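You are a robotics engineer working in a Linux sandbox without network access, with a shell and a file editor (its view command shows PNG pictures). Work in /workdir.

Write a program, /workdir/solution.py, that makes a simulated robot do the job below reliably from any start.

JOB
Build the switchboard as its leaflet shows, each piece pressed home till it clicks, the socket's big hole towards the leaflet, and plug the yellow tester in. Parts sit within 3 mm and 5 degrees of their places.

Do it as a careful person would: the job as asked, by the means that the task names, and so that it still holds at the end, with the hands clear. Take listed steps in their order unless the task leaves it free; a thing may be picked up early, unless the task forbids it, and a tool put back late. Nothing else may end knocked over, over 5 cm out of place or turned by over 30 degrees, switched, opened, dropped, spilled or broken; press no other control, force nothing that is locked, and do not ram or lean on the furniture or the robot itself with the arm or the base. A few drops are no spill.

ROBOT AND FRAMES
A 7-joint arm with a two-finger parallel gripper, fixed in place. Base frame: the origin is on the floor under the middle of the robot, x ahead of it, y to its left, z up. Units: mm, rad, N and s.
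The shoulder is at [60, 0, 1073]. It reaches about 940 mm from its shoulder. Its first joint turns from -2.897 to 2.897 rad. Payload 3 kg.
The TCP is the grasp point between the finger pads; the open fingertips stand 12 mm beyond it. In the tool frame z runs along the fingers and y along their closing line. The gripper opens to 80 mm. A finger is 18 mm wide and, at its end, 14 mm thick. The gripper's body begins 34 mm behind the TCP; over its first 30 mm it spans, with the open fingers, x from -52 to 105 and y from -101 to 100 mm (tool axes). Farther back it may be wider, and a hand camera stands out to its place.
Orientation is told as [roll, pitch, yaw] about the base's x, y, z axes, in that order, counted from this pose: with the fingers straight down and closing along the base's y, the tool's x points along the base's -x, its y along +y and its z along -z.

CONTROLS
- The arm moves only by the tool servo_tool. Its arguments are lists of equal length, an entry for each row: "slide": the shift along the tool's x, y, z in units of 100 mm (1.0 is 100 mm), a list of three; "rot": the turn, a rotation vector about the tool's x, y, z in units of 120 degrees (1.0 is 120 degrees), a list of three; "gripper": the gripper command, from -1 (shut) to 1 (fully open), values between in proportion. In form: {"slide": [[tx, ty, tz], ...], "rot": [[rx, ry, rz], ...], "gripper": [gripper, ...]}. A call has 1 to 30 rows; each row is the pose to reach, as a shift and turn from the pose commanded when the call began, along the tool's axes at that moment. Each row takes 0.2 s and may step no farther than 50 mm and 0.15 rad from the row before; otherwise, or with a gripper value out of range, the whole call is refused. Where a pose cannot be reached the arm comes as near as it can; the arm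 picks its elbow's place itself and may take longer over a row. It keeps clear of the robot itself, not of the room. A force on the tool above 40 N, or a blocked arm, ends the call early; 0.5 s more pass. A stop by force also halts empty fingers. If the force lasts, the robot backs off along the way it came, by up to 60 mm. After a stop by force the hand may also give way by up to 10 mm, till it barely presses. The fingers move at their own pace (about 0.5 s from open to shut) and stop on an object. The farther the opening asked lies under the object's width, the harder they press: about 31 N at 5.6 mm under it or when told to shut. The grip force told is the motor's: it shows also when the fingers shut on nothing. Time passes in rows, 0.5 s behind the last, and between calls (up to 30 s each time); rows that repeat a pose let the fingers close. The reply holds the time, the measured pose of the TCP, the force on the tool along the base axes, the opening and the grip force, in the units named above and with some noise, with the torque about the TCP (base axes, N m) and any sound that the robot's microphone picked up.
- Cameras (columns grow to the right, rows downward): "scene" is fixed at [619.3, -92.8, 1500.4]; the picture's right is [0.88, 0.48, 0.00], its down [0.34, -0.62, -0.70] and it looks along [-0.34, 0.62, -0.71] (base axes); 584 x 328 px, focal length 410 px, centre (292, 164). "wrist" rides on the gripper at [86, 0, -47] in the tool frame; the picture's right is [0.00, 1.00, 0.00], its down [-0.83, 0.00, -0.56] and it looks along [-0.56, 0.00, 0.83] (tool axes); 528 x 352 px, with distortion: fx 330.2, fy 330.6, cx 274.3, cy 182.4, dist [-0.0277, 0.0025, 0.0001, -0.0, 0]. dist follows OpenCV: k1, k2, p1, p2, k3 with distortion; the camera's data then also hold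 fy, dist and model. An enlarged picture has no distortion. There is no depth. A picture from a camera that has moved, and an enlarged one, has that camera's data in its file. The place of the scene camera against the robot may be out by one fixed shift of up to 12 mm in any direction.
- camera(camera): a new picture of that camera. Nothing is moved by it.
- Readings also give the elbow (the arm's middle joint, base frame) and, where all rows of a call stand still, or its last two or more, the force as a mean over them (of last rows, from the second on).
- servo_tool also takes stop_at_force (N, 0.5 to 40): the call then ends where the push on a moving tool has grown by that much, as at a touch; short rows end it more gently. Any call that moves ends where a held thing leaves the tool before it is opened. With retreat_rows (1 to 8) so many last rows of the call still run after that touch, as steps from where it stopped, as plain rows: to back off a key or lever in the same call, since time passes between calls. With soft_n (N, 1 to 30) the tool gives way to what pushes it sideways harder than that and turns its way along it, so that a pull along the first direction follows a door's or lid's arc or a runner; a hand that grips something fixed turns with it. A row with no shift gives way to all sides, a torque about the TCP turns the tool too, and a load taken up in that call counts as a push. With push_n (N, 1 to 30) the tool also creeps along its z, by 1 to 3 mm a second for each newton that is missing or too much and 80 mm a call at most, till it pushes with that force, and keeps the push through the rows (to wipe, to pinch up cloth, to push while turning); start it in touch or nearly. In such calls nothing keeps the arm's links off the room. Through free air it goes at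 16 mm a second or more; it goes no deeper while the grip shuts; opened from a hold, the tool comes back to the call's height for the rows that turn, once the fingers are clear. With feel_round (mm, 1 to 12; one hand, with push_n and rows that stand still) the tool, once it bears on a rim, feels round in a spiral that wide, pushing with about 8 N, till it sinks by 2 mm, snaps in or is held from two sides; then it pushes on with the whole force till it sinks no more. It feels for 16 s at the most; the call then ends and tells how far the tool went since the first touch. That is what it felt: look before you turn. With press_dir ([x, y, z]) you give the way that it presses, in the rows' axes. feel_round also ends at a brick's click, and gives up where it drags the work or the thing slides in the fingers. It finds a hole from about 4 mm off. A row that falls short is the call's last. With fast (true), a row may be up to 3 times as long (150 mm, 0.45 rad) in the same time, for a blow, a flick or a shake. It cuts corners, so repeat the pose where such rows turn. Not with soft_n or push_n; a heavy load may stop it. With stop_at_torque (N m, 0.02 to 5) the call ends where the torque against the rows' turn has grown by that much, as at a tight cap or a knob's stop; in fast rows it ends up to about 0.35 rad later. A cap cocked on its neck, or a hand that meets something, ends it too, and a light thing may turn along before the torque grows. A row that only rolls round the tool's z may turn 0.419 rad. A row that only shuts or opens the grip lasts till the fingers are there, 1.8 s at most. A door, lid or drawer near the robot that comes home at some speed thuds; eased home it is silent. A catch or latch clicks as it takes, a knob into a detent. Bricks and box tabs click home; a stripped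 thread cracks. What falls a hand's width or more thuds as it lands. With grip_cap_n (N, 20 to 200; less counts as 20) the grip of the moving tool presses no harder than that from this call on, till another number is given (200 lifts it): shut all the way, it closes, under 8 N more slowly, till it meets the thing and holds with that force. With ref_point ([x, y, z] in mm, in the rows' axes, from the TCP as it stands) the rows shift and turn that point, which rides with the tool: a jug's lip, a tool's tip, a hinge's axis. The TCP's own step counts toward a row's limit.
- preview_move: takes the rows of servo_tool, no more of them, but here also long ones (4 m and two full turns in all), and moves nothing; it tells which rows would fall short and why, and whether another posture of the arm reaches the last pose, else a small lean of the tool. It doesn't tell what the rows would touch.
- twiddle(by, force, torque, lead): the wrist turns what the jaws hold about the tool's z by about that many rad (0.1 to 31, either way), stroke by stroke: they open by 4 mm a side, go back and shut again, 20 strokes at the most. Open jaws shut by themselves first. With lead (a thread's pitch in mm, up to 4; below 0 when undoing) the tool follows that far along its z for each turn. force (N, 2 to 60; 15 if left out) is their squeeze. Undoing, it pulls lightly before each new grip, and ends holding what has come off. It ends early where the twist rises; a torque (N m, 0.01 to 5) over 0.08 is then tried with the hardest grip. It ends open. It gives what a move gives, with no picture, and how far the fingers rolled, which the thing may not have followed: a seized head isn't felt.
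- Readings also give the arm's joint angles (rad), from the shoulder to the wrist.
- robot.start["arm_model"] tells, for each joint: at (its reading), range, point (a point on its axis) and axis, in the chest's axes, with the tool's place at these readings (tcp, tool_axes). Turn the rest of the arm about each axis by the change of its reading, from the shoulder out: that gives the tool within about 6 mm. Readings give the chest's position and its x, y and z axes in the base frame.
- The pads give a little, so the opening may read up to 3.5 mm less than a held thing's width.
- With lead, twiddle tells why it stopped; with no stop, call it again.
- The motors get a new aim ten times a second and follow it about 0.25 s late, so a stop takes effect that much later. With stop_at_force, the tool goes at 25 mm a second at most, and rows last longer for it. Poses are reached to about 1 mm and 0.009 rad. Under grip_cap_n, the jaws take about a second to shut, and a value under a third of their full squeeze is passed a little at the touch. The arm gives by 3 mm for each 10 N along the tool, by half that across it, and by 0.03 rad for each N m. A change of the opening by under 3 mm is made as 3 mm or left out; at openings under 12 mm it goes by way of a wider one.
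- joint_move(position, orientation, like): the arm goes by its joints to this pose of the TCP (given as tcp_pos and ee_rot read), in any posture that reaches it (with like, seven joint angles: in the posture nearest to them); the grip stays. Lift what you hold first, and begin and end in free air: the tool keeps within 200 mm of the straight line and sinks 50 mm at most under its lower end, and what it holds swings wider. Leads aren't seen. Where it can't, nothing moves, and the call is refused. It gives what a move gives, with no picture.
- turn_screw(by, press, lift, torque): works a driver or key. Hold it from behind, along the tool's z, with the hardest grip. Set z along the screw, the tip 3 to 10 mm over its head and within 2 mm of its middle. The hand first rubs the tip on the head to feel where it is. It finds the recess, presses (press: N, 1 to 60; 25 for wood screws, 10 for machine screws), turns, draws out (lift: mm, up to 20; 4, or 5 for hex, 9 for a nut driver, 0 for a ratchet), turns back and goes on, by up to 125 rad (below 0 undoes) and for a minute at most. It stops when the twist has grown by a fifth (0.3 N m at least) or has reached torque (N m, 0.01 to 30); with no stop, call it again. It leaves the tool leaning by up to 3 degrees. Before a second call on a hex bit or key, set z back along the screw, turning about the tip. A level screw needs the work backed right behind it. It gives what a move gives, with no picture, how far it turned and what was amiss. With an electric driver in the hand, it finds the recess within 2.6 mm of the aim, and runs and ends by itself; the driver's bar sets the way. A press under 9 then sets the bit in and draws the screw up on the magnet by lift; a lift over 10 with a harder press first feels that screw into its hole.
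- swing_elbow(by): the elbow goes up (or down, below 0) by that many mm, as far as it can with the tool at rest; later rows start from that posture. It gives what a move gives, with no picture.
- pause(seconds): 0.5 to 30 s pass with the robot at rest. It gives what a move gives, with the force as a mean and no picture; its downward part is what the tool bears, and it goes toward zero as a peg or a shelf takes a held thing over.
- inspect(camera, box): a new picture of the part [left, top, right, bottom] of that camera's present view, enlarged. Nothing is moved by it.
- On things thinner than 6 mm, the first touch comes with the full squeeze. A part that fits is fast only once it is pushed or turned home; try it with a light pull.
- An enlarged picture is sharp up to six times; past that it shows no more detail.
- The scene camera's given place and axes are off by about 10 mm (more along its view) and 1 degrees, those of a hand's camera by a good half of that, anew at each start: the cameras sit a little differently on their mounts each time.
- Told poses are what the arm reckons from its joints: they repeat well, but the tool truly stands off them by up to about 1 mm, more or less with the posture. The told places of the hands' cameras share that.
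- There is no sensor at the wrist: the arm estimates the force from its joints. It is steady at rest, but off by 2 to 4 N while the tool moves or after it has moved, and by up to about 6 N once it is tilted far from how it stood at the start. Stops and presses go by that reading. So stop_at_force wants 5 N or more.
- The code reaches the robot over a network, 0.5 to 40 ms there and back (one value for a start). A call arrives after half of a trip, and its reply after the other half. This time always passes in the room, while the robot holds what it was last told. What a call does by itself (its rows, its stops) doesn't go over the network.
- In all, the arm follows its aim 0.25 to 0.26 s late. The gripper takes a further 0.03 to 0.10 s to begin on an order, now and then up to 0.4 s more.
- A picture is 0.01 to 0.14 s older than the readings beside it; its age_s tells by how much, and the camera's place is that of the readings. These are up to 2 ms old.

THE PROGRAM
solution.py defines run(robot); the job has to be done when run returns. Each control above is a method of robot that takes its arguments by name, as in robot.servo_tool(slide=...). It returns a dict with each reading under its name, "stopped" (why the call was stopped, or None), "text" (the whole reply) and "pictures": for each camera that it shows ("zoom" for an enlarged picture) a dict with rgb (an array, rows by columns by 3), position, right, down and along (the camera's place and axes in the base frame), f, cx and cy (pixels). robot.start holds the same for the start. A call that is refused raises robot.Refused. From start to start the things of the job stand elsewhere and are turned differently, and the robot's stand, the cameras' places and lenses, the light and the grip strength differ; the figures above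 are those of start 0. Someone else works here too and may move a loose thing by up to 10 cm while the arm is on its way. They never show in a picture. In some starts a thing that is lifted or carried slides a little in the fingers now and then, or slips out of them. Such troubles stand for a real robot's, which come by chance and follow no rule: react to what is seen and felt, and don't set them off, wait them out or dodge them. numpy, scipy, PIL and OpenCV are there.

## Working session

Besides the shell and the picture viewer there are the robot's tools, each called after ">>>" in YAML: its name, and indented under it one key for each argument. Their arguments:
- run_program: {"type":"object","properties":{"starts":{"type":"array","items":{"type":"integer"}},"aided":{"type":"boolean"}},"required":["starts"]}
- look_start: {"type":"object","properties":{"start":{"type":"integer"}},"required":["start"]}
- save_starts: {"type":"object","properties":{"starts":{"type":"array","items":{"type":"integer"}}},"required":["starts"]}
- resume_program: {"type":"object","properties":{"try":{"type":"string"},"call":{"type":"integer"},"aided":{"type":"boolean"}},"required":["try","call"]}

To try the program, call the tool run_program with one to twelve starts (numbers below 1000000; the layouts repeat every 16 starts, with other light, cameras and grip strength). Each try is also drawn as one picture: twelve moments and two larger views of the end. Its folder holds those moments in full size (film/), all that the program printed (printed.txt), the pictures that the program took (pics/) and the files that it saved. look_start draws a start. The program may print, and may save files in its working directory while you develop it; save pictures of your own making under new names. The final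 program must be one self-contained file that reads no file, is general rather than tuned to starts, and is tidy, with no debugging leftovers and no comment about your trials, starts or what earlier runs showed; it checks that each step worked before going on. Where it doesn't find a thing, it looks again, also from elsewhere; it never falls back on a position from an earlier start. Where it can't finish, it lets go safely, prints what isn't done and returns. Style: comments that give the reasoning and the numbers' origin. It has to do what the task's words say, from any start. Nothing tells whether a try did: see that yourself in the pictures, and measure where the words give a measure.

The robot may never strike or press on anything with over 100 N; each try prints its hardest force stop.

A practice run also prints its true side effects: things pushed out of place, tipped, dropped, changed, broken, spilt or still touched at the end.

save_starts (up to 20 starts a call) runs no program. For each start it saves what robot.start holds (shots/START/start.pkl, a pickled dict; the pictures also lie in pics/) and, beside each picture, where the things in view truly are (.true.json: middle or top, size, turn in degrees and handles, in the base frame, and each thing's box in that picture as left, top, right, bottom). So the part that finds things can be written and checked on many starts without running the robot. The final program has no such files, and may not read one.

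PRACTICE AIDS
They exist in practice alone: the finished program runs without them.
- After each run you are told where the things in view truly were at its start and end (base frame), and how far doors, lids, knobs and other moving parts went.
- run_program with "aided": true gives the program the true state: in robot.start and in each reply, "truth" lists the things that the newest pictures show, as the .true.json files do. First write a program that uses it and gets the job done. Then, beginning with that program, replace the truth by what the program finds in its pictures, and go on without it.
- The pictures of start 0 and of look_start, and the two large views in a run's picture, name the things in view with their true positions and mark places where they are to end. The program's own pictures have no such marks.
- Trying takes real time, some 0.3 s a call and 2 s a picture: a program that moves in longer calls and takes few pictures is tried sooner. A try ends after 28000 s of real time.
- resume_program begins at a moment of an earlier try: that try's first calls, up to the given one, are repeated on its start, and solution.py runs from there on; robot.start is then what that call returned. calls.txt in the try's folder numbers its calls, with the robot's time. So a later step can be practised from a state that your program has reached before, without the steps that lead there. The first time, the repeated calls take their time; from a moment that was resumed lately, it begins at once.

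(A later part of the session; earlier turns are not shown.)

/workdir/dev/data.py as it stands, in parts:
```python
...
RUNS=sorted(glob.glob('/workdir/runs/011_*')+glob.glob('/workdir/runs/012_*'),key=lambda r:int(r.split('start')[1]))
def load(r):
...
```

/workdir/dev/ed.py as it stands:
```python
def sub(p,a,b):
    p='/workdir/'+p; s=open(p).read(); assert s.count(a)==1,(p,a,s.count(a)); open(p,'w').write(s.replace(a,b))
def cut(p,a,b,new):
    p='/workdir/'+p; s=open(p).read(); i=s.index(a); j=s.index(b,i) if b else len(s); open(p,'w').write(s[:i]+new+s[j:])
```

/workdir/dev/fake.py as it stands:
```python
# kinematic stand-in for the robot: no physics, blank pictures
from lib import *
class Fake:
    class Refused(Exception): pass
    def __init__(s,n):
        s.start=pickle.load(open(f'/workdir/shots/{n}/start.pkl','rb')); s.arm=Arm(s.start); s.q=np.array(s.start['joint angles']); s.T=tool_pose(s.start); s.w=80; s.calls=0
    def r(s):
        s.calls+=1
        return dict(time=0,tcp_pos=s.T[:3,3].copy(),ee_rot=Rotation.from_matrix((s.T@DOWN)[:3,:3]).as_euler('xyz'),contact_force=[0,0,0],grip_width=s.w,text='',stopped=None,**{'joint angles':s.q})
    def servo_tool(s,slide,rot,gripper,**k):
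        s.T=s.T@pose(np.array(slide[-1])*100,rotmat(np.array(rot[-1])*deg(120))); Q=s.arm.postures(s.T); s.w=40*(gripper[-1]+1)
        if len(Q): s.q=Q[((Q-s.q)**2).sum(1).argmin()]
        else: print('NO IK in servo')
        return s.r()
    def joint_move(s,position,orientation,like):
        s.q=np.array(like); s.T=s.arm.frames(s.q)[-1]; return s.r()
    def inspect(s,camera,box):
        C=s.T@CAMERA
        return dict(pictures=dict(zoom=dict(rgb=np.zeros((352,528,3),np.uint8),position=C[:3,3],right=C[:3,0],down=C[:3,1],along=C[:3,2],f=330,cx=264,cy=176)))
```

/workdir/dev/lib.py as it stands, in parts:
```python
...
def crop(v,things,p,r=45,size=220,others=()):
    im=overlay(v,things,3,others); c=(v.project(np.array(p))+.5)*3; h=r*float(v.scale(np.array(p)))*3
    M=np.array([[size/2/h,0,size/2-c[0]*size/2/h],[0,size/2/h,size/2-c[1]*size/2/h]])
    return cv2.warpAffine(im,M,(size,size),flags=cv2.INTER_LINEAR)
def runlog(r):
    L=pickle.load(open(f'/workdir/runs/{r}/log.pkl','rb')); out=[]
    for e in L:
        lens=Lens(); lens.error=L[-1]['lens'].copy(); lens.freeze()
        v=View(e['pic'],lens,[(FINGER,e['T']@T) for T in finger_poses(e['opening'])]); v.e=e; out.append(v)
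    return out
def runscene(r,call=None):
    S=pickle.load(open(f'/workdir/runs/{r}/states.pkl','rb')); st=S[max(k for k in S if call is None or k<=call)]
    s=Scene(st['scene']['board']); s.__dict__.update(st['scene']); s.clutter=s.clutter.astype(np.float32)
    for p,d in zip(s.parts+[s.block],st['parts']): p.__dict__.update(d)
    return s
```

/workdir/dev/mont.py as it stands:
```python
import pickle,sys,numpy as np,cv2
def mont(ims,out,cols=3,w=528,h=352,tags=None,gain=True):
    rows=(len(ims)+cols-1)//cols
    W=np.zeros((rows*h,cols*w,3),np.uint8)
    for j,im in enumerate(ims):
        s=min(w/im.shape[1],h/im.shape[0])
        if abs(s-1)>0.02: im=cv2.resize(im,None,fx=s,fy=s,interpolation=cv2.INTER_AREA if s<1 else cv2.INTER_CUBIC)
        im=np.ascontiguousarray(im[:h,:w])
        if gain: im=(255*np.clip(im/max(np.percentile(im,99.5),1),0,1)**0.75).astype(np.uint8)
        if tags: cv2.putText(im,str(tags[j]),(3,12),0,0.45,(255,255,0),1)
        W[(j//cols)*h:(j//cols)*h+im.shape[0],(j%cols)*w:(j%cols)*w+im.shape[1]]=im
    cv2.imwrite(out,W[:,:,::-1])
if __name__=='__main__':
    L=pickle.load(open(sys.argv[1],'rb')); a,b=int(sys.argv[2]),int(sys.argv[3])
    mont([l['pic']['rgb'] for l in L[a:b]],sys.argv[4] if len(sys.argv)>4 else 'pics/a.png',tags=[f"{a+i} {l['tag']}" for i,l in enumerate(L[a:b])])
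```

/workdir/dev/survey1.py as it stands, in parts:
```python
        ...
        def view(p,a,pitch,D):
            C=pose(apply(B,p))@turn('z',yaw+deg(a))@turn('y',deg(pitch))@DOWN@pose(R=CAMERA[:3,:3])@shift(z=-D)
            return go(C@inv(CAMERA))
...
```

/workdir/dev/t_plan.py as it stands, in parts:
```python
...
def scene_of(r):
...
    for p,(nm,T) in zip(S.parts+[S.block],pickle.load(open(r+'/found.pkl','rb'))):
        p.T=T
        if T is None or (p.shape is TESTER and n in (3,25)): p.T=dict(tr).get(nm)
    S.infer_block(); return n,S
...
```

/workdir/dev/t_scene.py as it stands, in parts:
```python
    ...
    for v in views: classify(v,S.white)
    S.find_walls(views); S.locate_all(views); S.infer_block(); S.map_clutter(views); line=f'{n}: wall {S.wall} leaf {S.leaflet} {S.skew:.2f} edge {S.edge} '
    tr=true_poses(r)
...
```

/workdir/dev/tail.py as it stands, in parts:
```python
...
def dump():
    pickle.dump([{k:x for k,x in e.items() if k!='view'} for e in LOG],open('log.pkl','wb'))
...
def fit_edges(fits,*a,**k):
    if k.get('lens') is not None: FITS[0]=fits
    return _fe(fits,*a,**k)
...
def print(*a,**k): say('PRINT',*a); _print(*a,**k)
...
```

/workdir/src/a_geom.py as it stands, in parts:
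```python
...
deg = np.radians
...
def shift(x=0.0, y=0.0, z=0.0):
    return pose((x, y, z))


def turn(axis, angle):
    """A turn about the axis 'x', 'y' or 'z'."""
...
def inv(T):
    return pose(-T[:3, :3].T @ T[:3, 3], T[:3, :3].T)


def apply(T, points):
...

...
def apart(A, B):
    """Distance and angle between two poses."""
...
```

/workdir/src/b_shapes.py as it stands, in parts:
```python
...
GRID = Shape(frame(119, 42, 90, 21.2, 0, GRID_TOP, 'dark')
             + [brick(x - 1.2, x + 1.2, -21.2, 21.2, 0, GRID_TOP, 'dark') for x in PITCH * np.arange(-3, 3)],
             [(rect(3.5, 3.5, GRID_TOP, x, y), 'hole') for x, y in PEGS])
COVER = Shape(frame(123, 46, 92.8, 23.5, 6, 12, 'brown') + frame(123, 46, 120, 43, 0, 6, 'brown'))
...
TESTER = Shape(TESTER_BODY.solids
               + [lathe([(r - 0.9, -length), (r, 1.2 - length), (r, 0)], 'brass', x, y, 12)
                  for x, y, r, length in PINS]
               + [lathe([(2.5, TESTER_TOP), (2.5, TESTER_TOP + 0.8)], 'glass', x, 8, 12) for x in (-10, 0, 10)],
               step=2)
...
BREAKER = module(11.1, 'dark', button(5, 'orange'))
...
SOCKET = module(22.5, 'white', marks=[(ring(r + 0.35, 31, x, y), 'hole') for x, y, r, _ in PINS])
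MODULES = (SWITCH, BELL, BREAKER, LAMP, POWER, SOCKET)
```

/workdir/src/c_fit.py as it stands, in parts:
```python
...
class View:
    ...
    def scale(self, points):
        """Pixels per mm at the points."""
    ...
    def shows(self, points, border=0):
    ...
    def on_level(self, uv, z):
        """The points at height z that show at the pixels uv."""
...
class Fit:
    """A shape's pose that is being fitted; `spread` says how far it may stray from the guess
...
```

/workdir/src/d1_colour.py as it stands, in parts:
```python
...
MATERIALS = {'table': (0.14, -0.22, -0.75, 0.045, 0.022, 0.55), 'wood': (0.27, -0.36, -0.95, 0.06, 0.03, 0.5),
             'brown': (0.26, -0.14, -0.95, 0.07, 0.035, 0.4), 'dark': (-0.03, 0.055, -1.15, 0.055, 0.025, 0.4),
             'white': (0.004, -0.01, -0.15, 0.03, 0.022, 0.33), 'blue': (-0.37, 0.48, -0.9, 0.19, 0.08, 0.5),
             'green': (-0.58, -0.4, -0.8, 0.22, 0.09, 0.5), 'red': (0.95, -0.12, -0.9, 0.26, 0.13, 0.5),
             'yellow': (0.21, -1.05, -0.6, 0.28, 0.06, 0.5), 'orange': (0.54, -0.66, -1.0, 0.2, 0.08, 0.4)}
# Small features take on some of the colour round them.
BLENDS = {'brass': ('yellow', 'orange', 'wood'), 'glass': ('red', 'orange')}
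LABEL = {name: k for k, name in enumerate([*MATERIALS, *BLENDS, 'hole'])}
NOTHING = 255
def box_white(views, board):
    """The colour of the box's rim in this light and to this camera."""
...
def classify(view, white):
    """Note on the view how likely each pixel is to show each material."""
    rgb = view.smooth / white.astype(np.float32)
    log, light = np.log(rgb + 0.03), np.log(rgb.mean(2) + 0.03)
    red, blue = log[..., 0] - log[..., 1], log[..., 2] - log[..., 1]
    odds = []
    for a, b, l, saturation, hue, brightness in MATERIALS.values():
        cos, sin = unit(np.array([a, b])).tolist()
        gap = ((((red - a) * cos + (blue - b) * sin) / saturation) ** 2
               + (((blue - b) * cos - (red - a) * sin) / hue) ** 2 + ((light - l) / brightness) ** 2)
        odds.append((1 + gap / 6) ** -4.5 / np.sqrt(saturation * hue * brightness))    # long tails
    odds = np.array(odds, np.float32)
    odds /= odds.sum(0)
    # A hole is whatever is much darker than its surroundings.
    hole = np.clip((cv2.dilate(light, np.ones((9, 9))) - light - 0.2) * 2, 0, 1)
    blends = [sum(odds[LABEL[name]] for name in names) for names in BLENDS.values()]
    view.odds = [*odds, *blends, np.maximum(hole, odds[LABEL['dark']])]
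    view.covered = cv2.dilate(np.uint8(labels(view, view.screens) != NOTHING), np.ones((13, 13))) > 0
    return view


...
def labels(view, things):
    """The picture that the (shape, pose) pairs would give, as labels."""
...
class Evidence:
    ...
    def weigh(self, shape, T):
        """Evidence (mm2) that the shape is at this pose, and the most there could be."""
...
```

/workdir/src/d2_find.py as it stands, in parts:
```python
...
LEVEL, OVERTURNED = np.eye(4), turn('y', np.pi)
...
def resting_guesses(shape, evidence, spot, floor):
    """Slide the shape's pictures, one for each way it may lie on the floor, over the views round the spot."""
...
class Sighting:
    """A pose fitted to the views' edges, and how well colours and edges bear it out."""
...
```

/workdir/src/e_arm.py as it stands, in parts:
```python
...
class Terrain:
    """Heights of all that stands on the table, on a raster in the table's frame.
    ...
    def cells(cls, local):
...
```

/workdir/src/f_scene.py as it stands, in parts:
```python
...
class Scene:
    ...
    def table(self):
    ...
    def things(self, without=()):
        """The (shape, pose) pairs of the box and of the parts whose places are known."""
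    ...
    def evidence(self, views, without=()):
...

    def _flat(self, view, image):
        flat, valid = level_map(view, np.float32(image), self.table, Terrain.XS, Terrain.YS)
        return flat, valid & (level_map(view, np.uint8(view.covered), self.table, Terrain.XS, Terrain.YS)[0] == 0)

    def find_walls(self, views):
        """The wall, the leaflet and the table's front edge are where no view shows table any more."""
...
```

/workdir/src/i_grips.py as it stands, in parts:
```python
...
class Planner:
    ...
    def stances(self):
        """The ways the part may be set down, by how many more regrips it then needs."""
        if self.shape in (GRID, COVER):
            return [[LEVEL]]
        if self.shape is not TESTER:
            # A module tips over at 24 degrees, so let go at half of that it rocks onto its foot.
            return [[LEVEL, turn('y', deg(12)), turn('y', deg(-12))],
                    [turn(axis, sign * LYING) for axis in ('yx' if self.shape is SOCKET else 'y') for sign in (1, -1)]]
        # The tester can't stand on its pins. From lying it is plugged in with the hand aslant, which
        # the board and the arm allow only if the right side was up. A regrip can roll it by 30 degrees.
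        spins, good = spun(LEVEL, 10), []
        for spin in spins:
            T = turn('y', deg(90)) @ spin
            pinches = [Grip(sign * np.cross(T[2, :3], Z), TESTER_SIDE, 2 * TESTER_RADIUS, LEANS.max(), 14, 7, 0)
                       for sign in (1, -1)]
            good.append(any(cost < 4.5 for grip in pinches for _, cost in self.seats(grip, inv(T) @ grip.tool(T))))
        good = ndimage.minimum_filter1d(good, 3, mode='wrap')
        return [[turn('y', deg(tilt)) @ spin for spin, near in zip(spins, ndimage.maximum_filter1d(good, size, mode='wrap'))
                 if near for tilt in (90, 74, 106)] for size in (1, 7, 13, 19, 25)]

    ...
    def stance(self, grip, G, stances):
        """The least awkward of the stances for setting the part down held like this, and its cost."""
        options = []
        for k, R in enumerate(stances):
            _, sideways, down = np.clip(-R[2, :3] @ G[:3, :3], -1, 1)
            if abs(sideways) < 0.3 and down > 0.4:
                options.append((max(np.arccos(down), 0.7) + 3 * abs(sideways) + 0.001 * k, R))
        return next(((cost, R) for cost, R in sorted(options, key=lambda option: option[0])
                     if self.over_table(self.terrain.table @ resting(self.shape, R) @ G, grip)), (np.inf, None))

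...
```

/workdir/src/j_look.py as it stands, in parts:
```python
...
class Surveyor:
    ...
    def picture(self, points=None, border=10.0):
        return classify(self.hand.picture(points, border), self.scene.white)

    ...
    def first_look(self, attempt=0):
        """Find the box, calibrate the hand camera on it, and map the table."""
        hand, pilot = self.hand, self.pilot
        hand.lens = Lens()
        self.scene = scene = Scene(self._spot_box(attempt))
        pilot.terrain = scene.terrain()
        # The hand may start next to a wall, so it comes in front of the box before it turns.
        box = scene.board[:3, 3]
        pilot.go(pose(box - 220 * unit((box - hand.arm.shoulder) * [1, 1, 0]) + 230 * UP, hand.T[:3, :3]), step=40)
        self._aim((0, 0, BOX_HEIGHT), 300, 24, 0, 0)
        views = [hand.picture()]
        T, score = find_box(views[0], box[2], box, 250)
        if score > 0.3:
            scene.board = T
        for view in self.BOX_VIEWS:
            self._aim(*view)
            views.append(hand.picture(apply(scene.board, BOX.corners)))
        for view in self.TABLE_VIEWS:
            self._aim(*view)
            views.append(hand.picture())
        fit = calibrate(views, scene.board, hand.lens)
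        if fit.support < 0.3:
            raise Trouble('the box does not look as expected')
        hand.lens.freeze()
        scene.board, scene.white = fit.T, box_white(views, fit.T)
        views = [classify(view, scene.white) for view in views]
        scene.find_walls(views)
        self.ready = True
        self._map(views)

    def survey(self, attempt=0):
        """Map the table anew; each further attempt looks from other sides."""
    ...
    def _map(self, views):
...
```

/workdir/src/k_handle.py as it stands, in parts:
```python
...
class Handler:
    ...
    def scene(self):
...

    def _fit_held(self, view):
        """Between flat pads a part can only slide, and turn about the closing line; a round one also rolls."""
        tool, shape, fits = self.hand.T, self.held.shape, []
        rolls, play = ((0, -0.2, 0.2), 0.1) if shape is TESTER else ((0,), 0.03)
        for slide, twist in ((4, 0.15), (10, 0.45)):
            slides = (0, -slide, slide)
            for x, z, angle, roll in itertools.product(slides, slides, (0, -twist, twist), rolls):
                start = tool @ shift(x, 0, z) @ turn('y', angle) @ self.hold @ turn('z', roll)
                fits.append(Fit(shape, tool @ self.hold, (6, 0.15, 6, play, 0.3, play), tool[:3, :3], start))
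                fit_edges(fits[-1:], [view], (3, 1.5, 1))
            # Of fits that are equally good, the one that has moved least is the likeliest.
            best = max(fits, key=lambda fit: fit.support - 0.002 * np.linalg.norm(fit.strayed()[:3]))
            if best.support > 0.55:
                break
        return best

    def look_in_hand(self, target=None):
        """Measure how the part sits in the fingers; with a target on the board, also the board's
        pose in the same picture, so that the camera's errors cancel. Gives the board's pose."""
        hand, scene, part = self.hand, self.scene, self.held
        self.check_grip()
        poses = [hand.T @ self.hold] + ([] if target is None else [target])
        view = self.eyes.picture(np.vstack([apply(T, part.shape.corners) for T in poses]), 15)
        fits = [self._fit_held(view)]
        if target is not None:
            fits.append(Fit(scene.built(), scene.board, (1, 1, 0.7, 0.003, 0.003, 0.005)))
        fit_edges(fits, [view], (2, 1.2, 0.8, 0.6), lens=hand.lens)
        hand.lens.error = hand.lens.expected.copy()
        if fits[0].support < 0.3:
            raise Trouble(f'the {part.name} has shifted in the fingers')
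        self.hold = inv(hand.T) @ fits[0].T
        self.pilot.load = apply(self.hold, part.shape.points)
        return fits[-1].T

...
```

View /tmp/a.png

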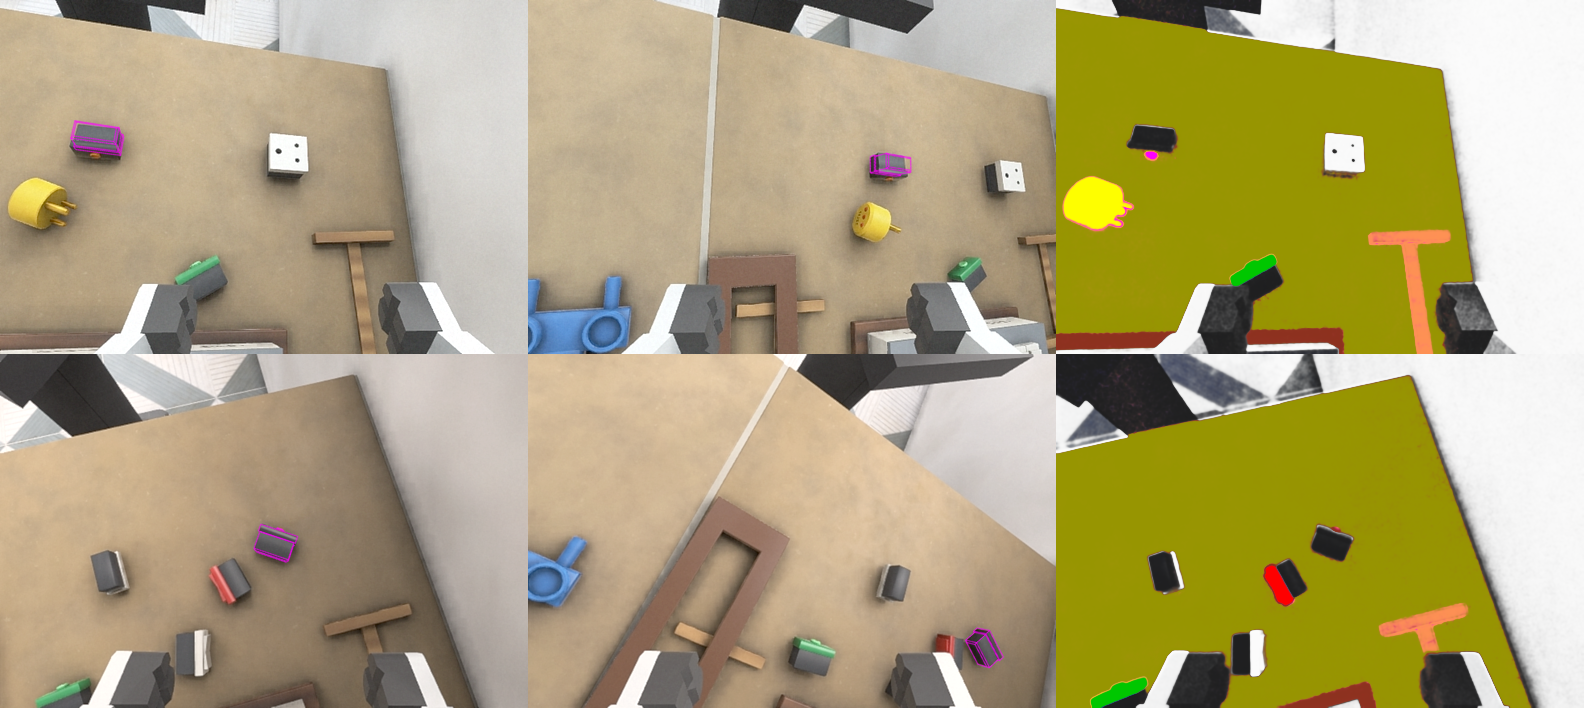

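```bash
cd /workdir; dev/e <<'EOF'
from lib import *
rows=[]
for r,call,ks,conf in (('017_start46',417,range(62,68),86),('017_start35',313,range(55,61),None)):
    L=runlog(r); S=runscene(r,call); views=[classify(L[k],S.white) for k in ks]; p=S.parts[4]
    T=L[conf].e['things'][0][1] if conf else p.T; m=apply(T,BREAKER.middle)
    ev=S.evidence(views,[p]); s=Sighting(BREAKER,T,ev); print(s.support,s.share,apart(T,s.T))
    cs=[]
    for e in ev:
        v=e.view
        if v.shows(m,-10):
            f=Fit(BREAKER,T,(.01,.01,.01,.0001,.0001,.0001)); fit_edges([f],[v],(1,),e.known)
            print('  ',np.round(e.weigh(BREAKER,T)),'sup %.2f shown %.0f scale %.2f'%(f.support,f.shown,v.scale(m))); cs.append(crop(v,[(BREAKER,T)],m,45,390))
    rows.append(np.hstack((cs+[cs[0]*0]*3)[:4]))
    g=sorted(resting_guesses(BREAKER,ev,m,S.table[2,3]),key=lambda g:-g[0])
    print([(round(float(a)),round(np.degrees(np.arccos(b[2,2]))),round(np.degrees(min(apart(b,T)[1],apart(b@turn('z',np.pi),T)[1])))) for a,b in g[:14]])
cv2.imwrite('/tmp/a.png',np.vstack(rows)[...,::-1])
EOF
```

```text
0.4070085514437022 0.17182630769129933 (1.0830818693194726, 0.01947207857942883)
   [ 701. 2244.] sup 0.29 shown 460 scale 0.91
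   [ 333. 1974.] sup 0.31 shown 462 scale 0.75
[(240, 86, 0), (239, 86, 12), (219, 180, 94), (208, 180, 95), (204, 180, 95), (204, 86, 12), (177, 86, 24), (170, 180, 98), (154, 86, 24), (144, 180, 98), (142, 86, 168), (128, 86, 168), (121, 86, 153), (119, 86, 172)]
0.41557975773571126 0.2537272166982758 (1.0485208769065335, 0.0289225862832862)
   [ 942. 1611.] sup 0.38 shown 343 scale 0.84
   [ 569. 2080.] sup 0.33 shown 466 scale 0.68
   [-366.  719.] sup 0.18 shown 102 scale 0.85
[(382, 180, 93), (375, 180, 95), (340, 86, 8), (340, 180, 94), (330, 86, 20), (323, 86, 4), (321, 180, 98), (312, 86, 32), (297, 180, 96), (297, 86, 16), (296, 86, 93), (294, 86, 92), (284, 86, 113), (281, 86, 90)]
```

View /tmp/a.png

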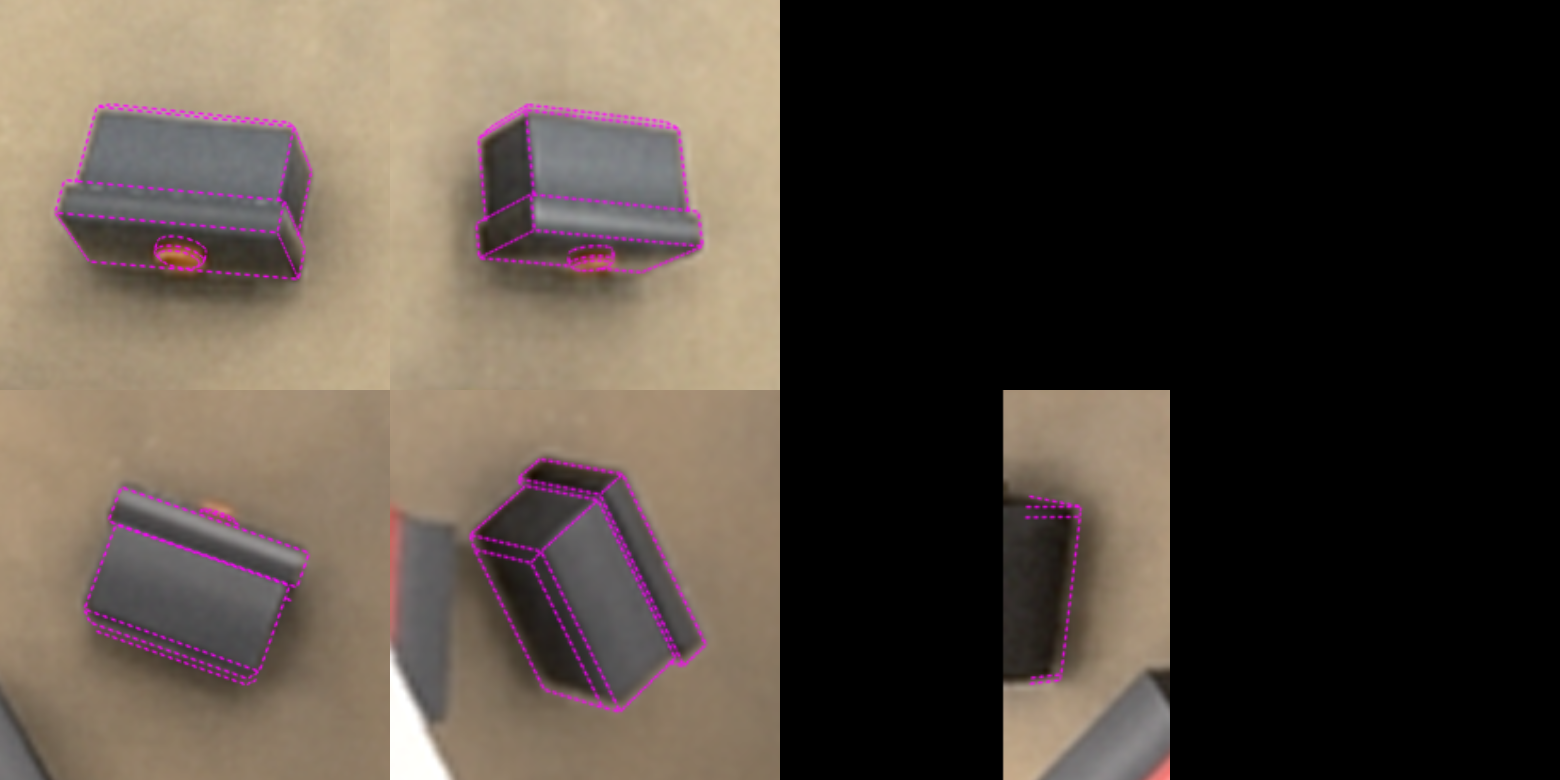

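```bash
cd /workdir; dev/e <<'EOF'
from t_plan import *
import matplotlib; matplotlib.use('Agg'); import matplotlib.pyplot as plt
D=[];Tb=[];Br=[];Wd=[]
for r in RUNS:
    n,S=scene_of(r); n,views,B,lens=load(r); S.white=box_white(views,B)
    for v in views[1:]:
        classify(v,S.white); things=sorted([t for t in S.things()],key=lambda t:-np.linalg.norm(apply(t[1],t[0].middle)-v.eye))
        lab=labels(v,things); rgb=v.smooth/S.white; lg=np.log(rgb+.03); F=np.dstack([lg[...,0]-lg[...,1],lg[...,2]-lg[...,1],np.log(rgb.mean(2)+.03)])
        mods=labels(v,[t for t in things if t[0] in MODULES]); others=labels(v,[t for t in things if t[0] not in MODULES])
        m=(cv2.erode(np.uint8(mods==LABEL['dark']),np.ones((3,3)))>0)&(others==NOTHING)&~v.covered; D.append(F[m][::3])
        uv=np.dstack(np.meshgrid(np.arange(528),np.arange(352))); P=apply(inv(S.table),v.on_level(uv,S.table[2,3]))
        on=(P[...,0]>-290)&(P[...,0]<330)&(P[...,1]>-380)&(P[...,1]<150)&(cv2.dilate(np.uint8(lab!=NOTHING),np.ones((5,5)))==0)&~v.covered
        on&=S.clutter[Terrain.cells(P)]<0
        Tb.append(F[on][::10]); m=(cv2.erode(np.uint8(lab==LABEL['brown']),np.ones((5,5)))>0)&~v.covered; Br.append(F[m][::10])
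D,Tb,Br=map(np.vstack,(D,Tb,Br)); pickle.dump((D,Tb,Br),open('/tmp/cols.pkl','wb'))
fig,ax=plt.subplots(2,3,figsize=(15,8))
for j,(nm,A) in enumerate((('dark',D),('table',Tb),('brown',Br))):
    ax[0,j].hist2d(A[:,0]-A[:,1],A[:,2],bins=90,range=[[-.3,.7],[-3,0]],norm=matplotlib.colors.LogNorm()); ax[0,j].set_title(nm+' r-b vs light')
    ax[1,j].hist2d(A[:,0]+A[:,1],A[:,2],bins=90,range=[[-.3,.3],[-3,0]],norm=matplotlib.colors.LogNorm())
plt.tight_layout(); plt.savefig('/tmp/a.png',dpi=80)
EOF
```

```text
Traceback (most recent call last):
  File "<stdin>", line 2, in <module>
ModuleNotFoundError: No module named 'matplotlib'
```

View /tmp/a.png

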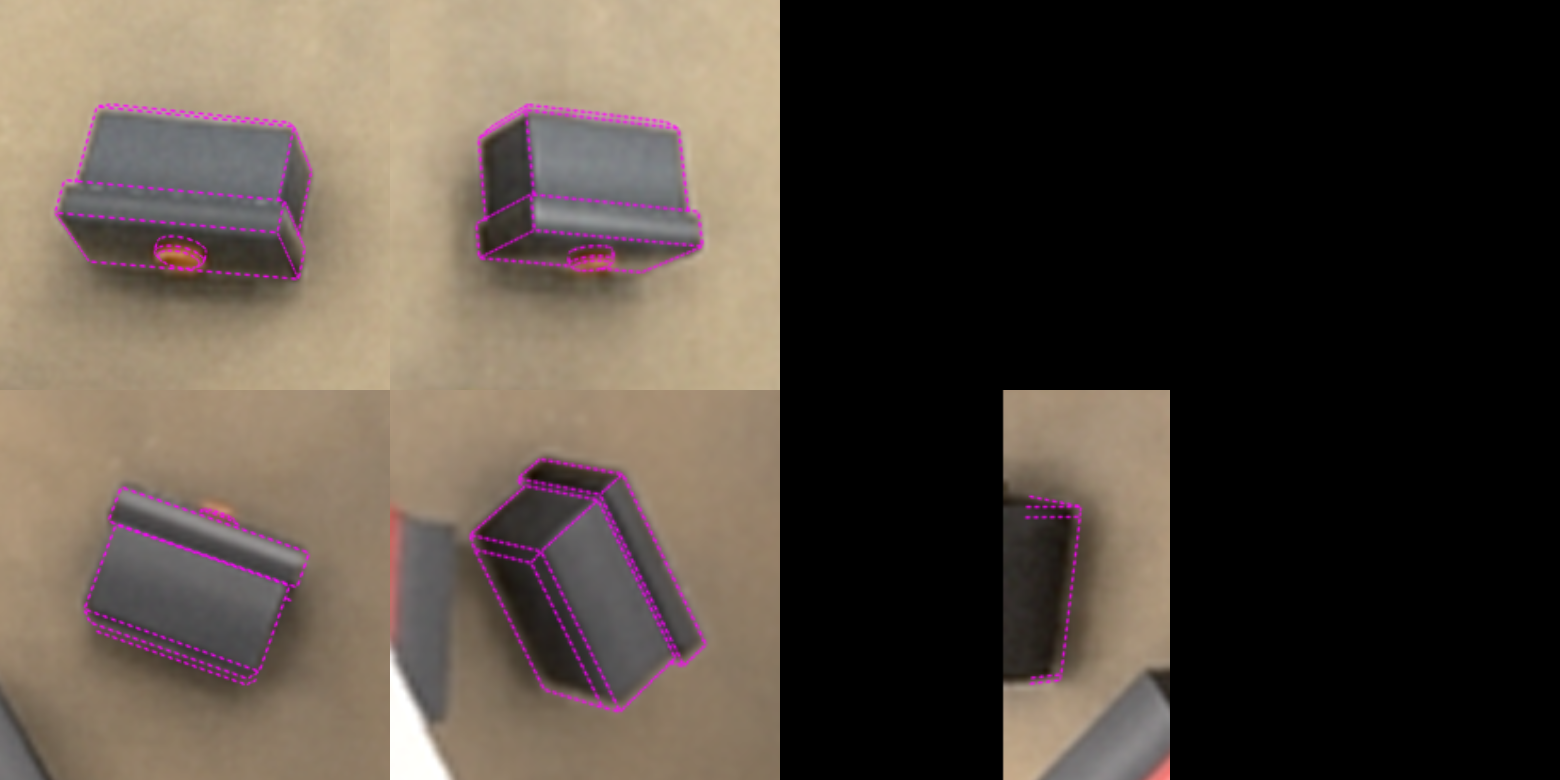

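```bash
cd /workdir; dev/e <<'EOF'
from t_plan import *
D=[];Tb=[];Br=[];Wd=[]
for r in RUNS:
    n,S=scene_of(r); n,views,B,lens=load(r); S.white=box_white(views,B)
    for v in views[1:]:
        classify(v,S.white); things=sorted([t for t in S.things()],key=lambda t:-np.linalg.norm(apply(t[1],t[0].middle)-v.eye))
        lab=labels(v,things); rgb=v.smooth/S.white; lg=np.log(rgb+.03); F=np.dstack([lg[...,0]-lg[...,1],lg[...,2]-lg[...,1],np.log(rgb.mean(2)+.03)])
        mods=labels(v,[t for t in things if t[0] in MODULES]); others=labels(v,[t for t in things if t[0] not in MODULES])
        m=(cv2.erode(np.uint8(mods==LABEL['dark']),np.ones((3,3)))>0)&(others==NOTHING)&~v.covered; D.append(F[m][::3])
        uv=np.dstack(np.meshgrid(np.arange(528),np.arange(352))); P=apply(inv(S.table),v.on_level(uv,S.table[2,3]))
        on=(P[...,0]>-290)&(P[...,0]<330)&(P[...,1]>-380)&(P[...,1]<150)&(cv2.dilate(np.uint8(lab!=NOTHING),np.ones((5,5)))==0)&~v.covered
        on&=S.clutter[Terrain.cells(P)]<0
        Tb.append(F[on][::3]); m=(cv2.erode(np.uint8(lab==LABEL['brown']),np.ones((5,5)))>0)&~v.covered; Br.append(F[m][::10])
D,Tb,Br=map(np.vstack,(D,Tb,Br)); pickle.dump((D,Tb,Br),open('/tmp/cols.pkl','wb'))
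for nm,A in (('dark',D),('table',Tb),('brown',Br)):
    print(nm,len(A))
    for lo in np.arange(-2.7,-0.8,0.3):
        m=(A[:,2]>=lo)&(A[:,2]<lo+.3)
        if m.sum()>20: print('  %.1f n %6d'%(lo+.15,m.sum()),'r',np.percentile(A[m,0],[10,50,90]).round(2),'b',np.percentile(A[m,1],[10,50,90]).round(2))
EOF
```

```text
Traceback (most recent call last):
  File "<stdin>", line 11, in <module>
ValueError: operands could not be broadcast together with shapes (352,528) (354,528) 
```

```bash
cd /workdir; dev/e <<'EOF'
from t_plan import *
D=[];Tb=[];Br=[];Wd=[]
for r in RUNS:
    n,S=scene_of(r); n,views,B,lens=load(r); S.white=box_white(views,B)
    for v in views[1:]:
        classify(v,S.white); things=sorted([t for t in S.things()],key=lambda t:-np.linalg.norm(apply(t[1],t[0].middle)-v.eye))
        lab=labels(v,things); rgb=v.smooth/S.white; lg=np.log(rgb+.03); F=np.dstack([lg[...,0]-lg[...,1],lg[...,2]-lg[...,1],np.log(rgb.mean(2)+.03)])
        mods=labels(v,[t for t in things if t[0] in MODULES]); others=labels(v,[t for t in things if t[0] not in MODULES])
        m=(cv2.erode(np.uint8(mods==LABEL['dark']),np.ones((3,3)))>0)&(others==NOTHING)&~v.covered; D.append(F[m][::3])
        uv=np.dstack(np.meshgrid(np.arange(v.size[0]),np.arange(v.size[1]))); P=apply(inv(S.table),v.on_level(uv,S.table[2,3]))
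        on=(P[...,0]>-290)&(P[...,0]<330)&(P[...,1]>-380)&(P[...,1]<150)&(cv2.dilate(np.uint8(lab!=NOTHING),np.ones((5,5)))==0)&~v.covered
        on&=S.clutter[Terrain.cells(P)]<0
        Tb.append(F[on][::3]); m=(cv2.erode(np.uint8(lab==LABEL['brown']),np.ones((5,5)))>0)&~v.covered; Br.append(F[m][::10])
D,Tb,Br=map(np.vstack,(D,Tb,Br)); pickle.dump((D,Tb,Br),open('/tmp/cols.pkl','wb'))
for nm,A in (('dark',D),('table',Tb),('brown',Br)):
    print(nm,len(A))
    for lo in np.arange(-2.7,-0.8,0.3):
        m=(A[:,2]>=lo)&(A[:,2]<lo+.3)
        if m.sum()>20: print('  %.1f n %6d'%(lo+.15,m.sum()),'r',np.percentile(A[m,0],[10,50,90]).round(2),'b',np.percentile(A[m,1],[10,50,90]).round(2))
EOF
```

```text
dark 173662
  -2.6 n   1864 r [0.03 0.1  0.18] b [-0.21 -0.1  -0.01]
  -2.3 n   6282 r [0.   0.07 0.14] b [-0.19 -0.07  0.01]
  -2.0 n  14219 r [-0.01  0.05  0.12] b [-0.15 -0.04  0.03]
  -1.7 n  21678 r [-0.04  0.02  0.09] b [-0.1   0.01  0.07]
  -1.4 n  38577 r [-0.05 -0.02  0.04] b [-0.03  0.05  0.08]
  -1.1 n  60876 r [-0.05 -0.03  0.  ] b [0.02 0.06 0.08]
  -0.8 n  28544 r [-0.04 -0.03  0.  ] b [0.03 0.06 0.08]
table 3026220
  -2.6 n   2094 r [0.1  0.17 0.24] b [-0.34 -0.23 -0.14]
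  -2.3 n   6296 r [0.11 0.16 0.22] b [-0.34 -0.25 -0.17]
  -2.0 n  20359 r [0.11 0.15 0.19] b [-0.3  -0.23 -0.18]
  -1.7 n  61089 r [0.11 0.14 0.18] b [-0.27 -0.22 -0.18]
  -1.4 n 198396 r [0.12 0.14 0.17] b [-0.26 -0.22 -0.18]
  -1.1 n 451170 r [0.12 0.14 0.16] b [-0.25 -0.22 -0.19]
  -0.8 n 748050 r [0.12 0.14 0.16] b [-0.25 -0.21 -0.18]
brown 69952
  -2.3 n    124 r [0.1  0.21 0.31] b [-0.38 -0.16 -0.03]
  -2.0 n   1740 r [0.1  0.17 0.33] b [-0.31 -0.1  -0.03]
  -1.7 n   7096 r [0.12 0.19 0.32] b [-0.27 -0.11 -0.04]
  -1.4 n   9245 r [0.14 0.22 0.3 ] b [-0.23 -0.12 -0.05]
  -1.1 n  18811 r [0.16 0.25 0.32] b [-0.2  -0.15 -0.05]
  -0.8 n  25529 r [0.21 0.26 0.32] b [-0.19 -0.13 -0.09]
```

```bash
cd /workdir; dev/e <<'EOF'
from ed import *
sub('src/d1_colour.py',"# Small features take on","GLOW = (0.06, -0.06, -2.05, 0.06, 0.035, 0.33)      # dark faces that only the table's glow reaches\n# Small features take on")
sub('src/d1_colour.py',"in MATERIALS.values():","in [*MATERIALS.values(), GLOW]:")
sub('src/d1_colour.py',"    odds = np.array(odds, np.float32)\n","    odds[LABEL['dark']] += odds[-1]\n    odds = np.array(odds[:-1], np.float32)\n")
sub('src/f_scene.py',"    def _flat(self",'''    def mask_floor(self, view):
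        """What shows past the table's front edge is no evidence of anything on the table."""
        pixels = np.dstack(np.meshgrid(*map(np.arange, view.size)))
        view.covered |= apply(inv(self.table), view.on_level(pixels, self.table[2, 3]))[..., 1] < self.edge
        return view

    def _flat(self''')
sub('src/j_look.py',"return classify(self.hand.picture(points, border), self.scene.white)","return self.scene.mask_floor(classify(self.hand.picture(points, border), self.scene.white))")
sub('src/j_look.py',"        self._map(views)\n\n    def survey","        self._map([scene.mask_floor(view) for view in views])\n\n    def survey")
sub('dev/t_scene.py',"S.find_walls(views);","S.find_walls(views); views=[S.mask_floor(v) for v in views];")
cut('src/i_grips.py','        """The ways the part may be set down','        # The tester can','''        """The ways the part may be set down, as (cost, pose), by how many more regrips it then needs."""
        if self.shape in (GRID, COVER):
            return [[(0, LEVEL)]]
        if self.shape is not TESTER:
            # A module tips over at 24 degrees sideways and 48 lengthwise, the socket at 48 either way.
            # Let go at half of that it rocks onto its foot; a steep one falls onto its side.
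            broad = 'yx' if self.shape is SOCKET else 'x'
            upright = [('y', 0, 0), ('y', 12, 0), ('x', 12, 0)] + [(axis, 24, 0.5) for axis in broad]
            lying = [(axis, 86 + more, more / 20) for axis in broad.replace('x', 'y', self.shape is not SOCKET) for more in (0, 15, 30)]
            return [[(cost, turn(axis, sign * deg(tilt))) for axis, tilt, cost in rank for sign in (1, -1)]
                    for rank in (upright, lying)]
''')
sub('src/i_grips.py','''            broad = 'yx' if self.shape is SOCKET else 'x'
''','''            broad, sides = ('yx', 'yx') if self.shape is SOCKET else ('x', 'y')
''')
sub('src/i_grips.py',"for axis in broad.replace('x', 'y', self.shape is not SOCKET) for more","for axis in sides for more")
sub('src/i_grips.py','''        return [[turn('y', deg(tilt)) @ spin for spin, near in zip(spins, ndimage.maximum_filter1d(good, size, mode='wrap'))
                 if near for tilt in (90, 74, 106)] for size in (1, 7, 13, 19, 25)]''','''        ranks = [ndimage.maximum_filter1d(good, size, mode='wrap') for size in (1, 7, 13, 19, 25)]
        return [[(0, turn('y', deg(tilt)) @ spin) for spin in itertools.compress(spins, rank) for tilt in (90, 74, 106)]
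                for rank in ranks]''')
sub('src/i_grips.py',"for k, R in enumerate(stances):","for k, (cost, R) in enumerate(stances):")
sub('src/i_grips.py',"options.append((max(np.arccos(down), 0.7)","options.append((cost + max(np.arccos(down), 0.7)")
cut('src/k_handle.py',"    def _fit_held(","    def look_in_hand",'''    def _fit_held(self, view):
        """Between flat pads a part can only slide, and turn about the closing line; a round one also rolls.

        One picture tells such moves badly from each other, so the part is taken to be about where
        it was gripped unless another pose meets clearly more of the edges.
        """
        tool, shape = self.hand.T, self.held.shape
        rolls, play = ((0, -0.2, 0.2), 0.1) if shape is TESTER else ((0,), 0.03)

        def fitted(guess, slide, twist):
            fit = Fit(shape, guess, (slide, 0.15, slide, play, twist, play), tool[:3, :3])
            fit_edges([fit], [view], (3, 1.5, 1, 0.6))
            return fit

        fit = fitted(tool @ self.hold, 1, 0.015)
        if fit.support < 0.55:
            slides = (0, -4, 4, -10, 10)
            moved = max((fitted(tool @ shift(x, 0, z) @ turn('y', angle) @ self.hold @ turn('z', roll), 4, 0.12)
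                         for x, z, angle, roll in itertools.product(slides, slides, (0, -0.15, 0.15, -0.4, 0.4), rolls)),
                        key=lambda f: f.support - 0.005 * apart(f.T, fit.guess)[0])
            if moved.support > fit.support + 0.15:
                fit = fitted(moved.T, 1, 0.015)
        return fit

''')
EOF
cd dev; (timeout 570 python t_scene.py 0 1 2 3 4 5 6 7 > /tmp/p1.txt 2>&1 &) ; timeout 570 python t_scene.py 24 25 26 27 28 29 30 31 > /tmp/p2.txt 2>&1; sleep 15; cat /tmp/p1.txt /tmp/p2.txt
```

```text
0: wall -299.5 leaf 168.0 -0.01 edge -407.0  24
1: wall -299.5 leaf 171.0 -0.00 edge -395.0 tester 4mm 166d;  31
2: wall -299.5 leaf 175.0 -0.06 edge -393.5 tester 1mm 111d;  23
3: wall -298.0 leaf 184.0 -0.02 edge -410.0  21
4: wall -299.5 leaf 168.0 -0.02 edge -398.0  22
5: wall -299.5 leaf 164.0 -0.02 edge -404.0  23
6: wall -299.5 leaf 170.0 -0.02 edge -396.5  26
7: wall -301.0 leaf 177.0 -0.00 edge -396.5  21
24: wall -298.0 leaf 176.0 -0.01 edge -395.0 tester 0mm 24d;  31
25: wall -298.0 leaf 173.0 0.03 edge -396.5  27
26: wall -299.5 leaf 186.0 -0.02 edge -395.0 grid 4mm 1d;  27
27: wall -299.5 leaf 186.0 -0.00 edge -410.0  22
28: wall -299.5 leaf 175.0 -0.02 edge -396.5  21
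29: wall -298.0 leaf 180.0 -0.02 edge -395.0  22
30: wall -299.5 leaf 175.0 -0.00 edge -393.5  21
31: wall -298.0 leaf 175.0 -0.00 edge -398.0  16
```

```bash
cd /workdir; wc -l src/*.py; cat dev/build.sh; cat dev/t_plan.py; ls runs | tail -20
```

```text
   185 src/a_geom.py
    59 src/b_shapes.py
   216 src/c_fit.py
   105 src/d0_box.py
   103 src/d1_colour.py
   216 src/d2_find.py
   188 src/e_arm.py
   182 src/f_scene.py
   111 src/g_hand.py
   111 src/h_pilot.py
   317 src/i_grips.py
   129 src/j_look.py
   235 src/k_handle.py
   128 src/l_job.py
  2285 total
#!/bin/bash
# build.sh [run call] : dev build, optionally resuming from a saved state
cd /workdir; cat src/*.py dev/tail.py > solution.py
if [ -n "$1" ]; then python - <<P
import pickle
st=pickle.load(open('/workdir/runs/$1/states.pkl','rb'))[$2]
open('/workdir/solution.py','a').write('\nimport zlib\nRESUME=zlib.decompress(%r)\n'%__import__('zlib').compress(pickle.dumps(st)))
P
fi
python -c "compile(open('/workdir/solution.py').read(),'s','exec')"
from fake import *
from data import *
import time
sel=[int(a) for a in sys.argv[1:] if a.isdigit()]
def scene_of(r):
    n,views,B,lens=load(r); S=Scene(B); S.wall,S.leaflet,S.skew,S.clutter,S.rest=pickle.load(open(r+'/room.pkl','rb'))
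    S.edge=-421; tr=[(nm,T) for nm,T,_ in true_poses(r)]
    for p,(nm,T) in zip(S.parts+[S.block],pickle.load(open(r+'/found.pkl','rb'))):
        p.T=T
        if T is None or (p.shape is TESTER and n in (3,25)): p.T=dict(tr).get(nm)
    S.infer_block(); return n,S
def show(m): g=m.grip; return f"{m.part.name[:3]}:{'M' if m.mounts else 'L' if m.goal[2,2]<.9 else 'U'}{'z' if g.closing[2] else ''}{np.degrees(g.lean):.0f}/{m.cost:.0f} "
if __name__=='__main__':
  for r in RUNS:
    if sel and int(r.split('start')[1]) not in sel: continue
    n,S=scene_of(r); J=Job(Fake(n)); J.eyes.scene=S; t0=time.time(); out=[f'{n}: ']
    def carry(m):
        m.part.T=m.goal if m.mounts else landed(m.part.shape,m.goal,S.table[2,3]); m.part.mounted=m.mounts
        if not m.mounts or m.cost>4.5: out.append(show(m))
    def shove(v): v.part.T=pose(v.way)@v.part.T; v.part.shoves+=1; out.append(f'{v.part.name[:3]}:{"DRAG" if v.on_top else "PUSH"}{(v.way@S.board[:3,:3])[:2].round()} ')
    J.carry_out=carry; J.handler.shove=shove
    for p in S.parts: p.examined=True
    try:
        for k in range(26):
            if all(p.mounted for p in S.parts): break
            J.next_step()()
        else: out.append('**LOOP**')
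    except Trouble as t: out.append('**'+str(t))
    print(''.join(out),round(time.time()-t0),flush=True)
012_start30
012_start31
013_start30
014_start3
015_start14
015_start15
015_start4
016_start2
017_start32
017_start33
017_start34
017_start35
017_start36
017_start37
017_start39
017_start40
017_start41
017_start42
017_start46
017_start47
```

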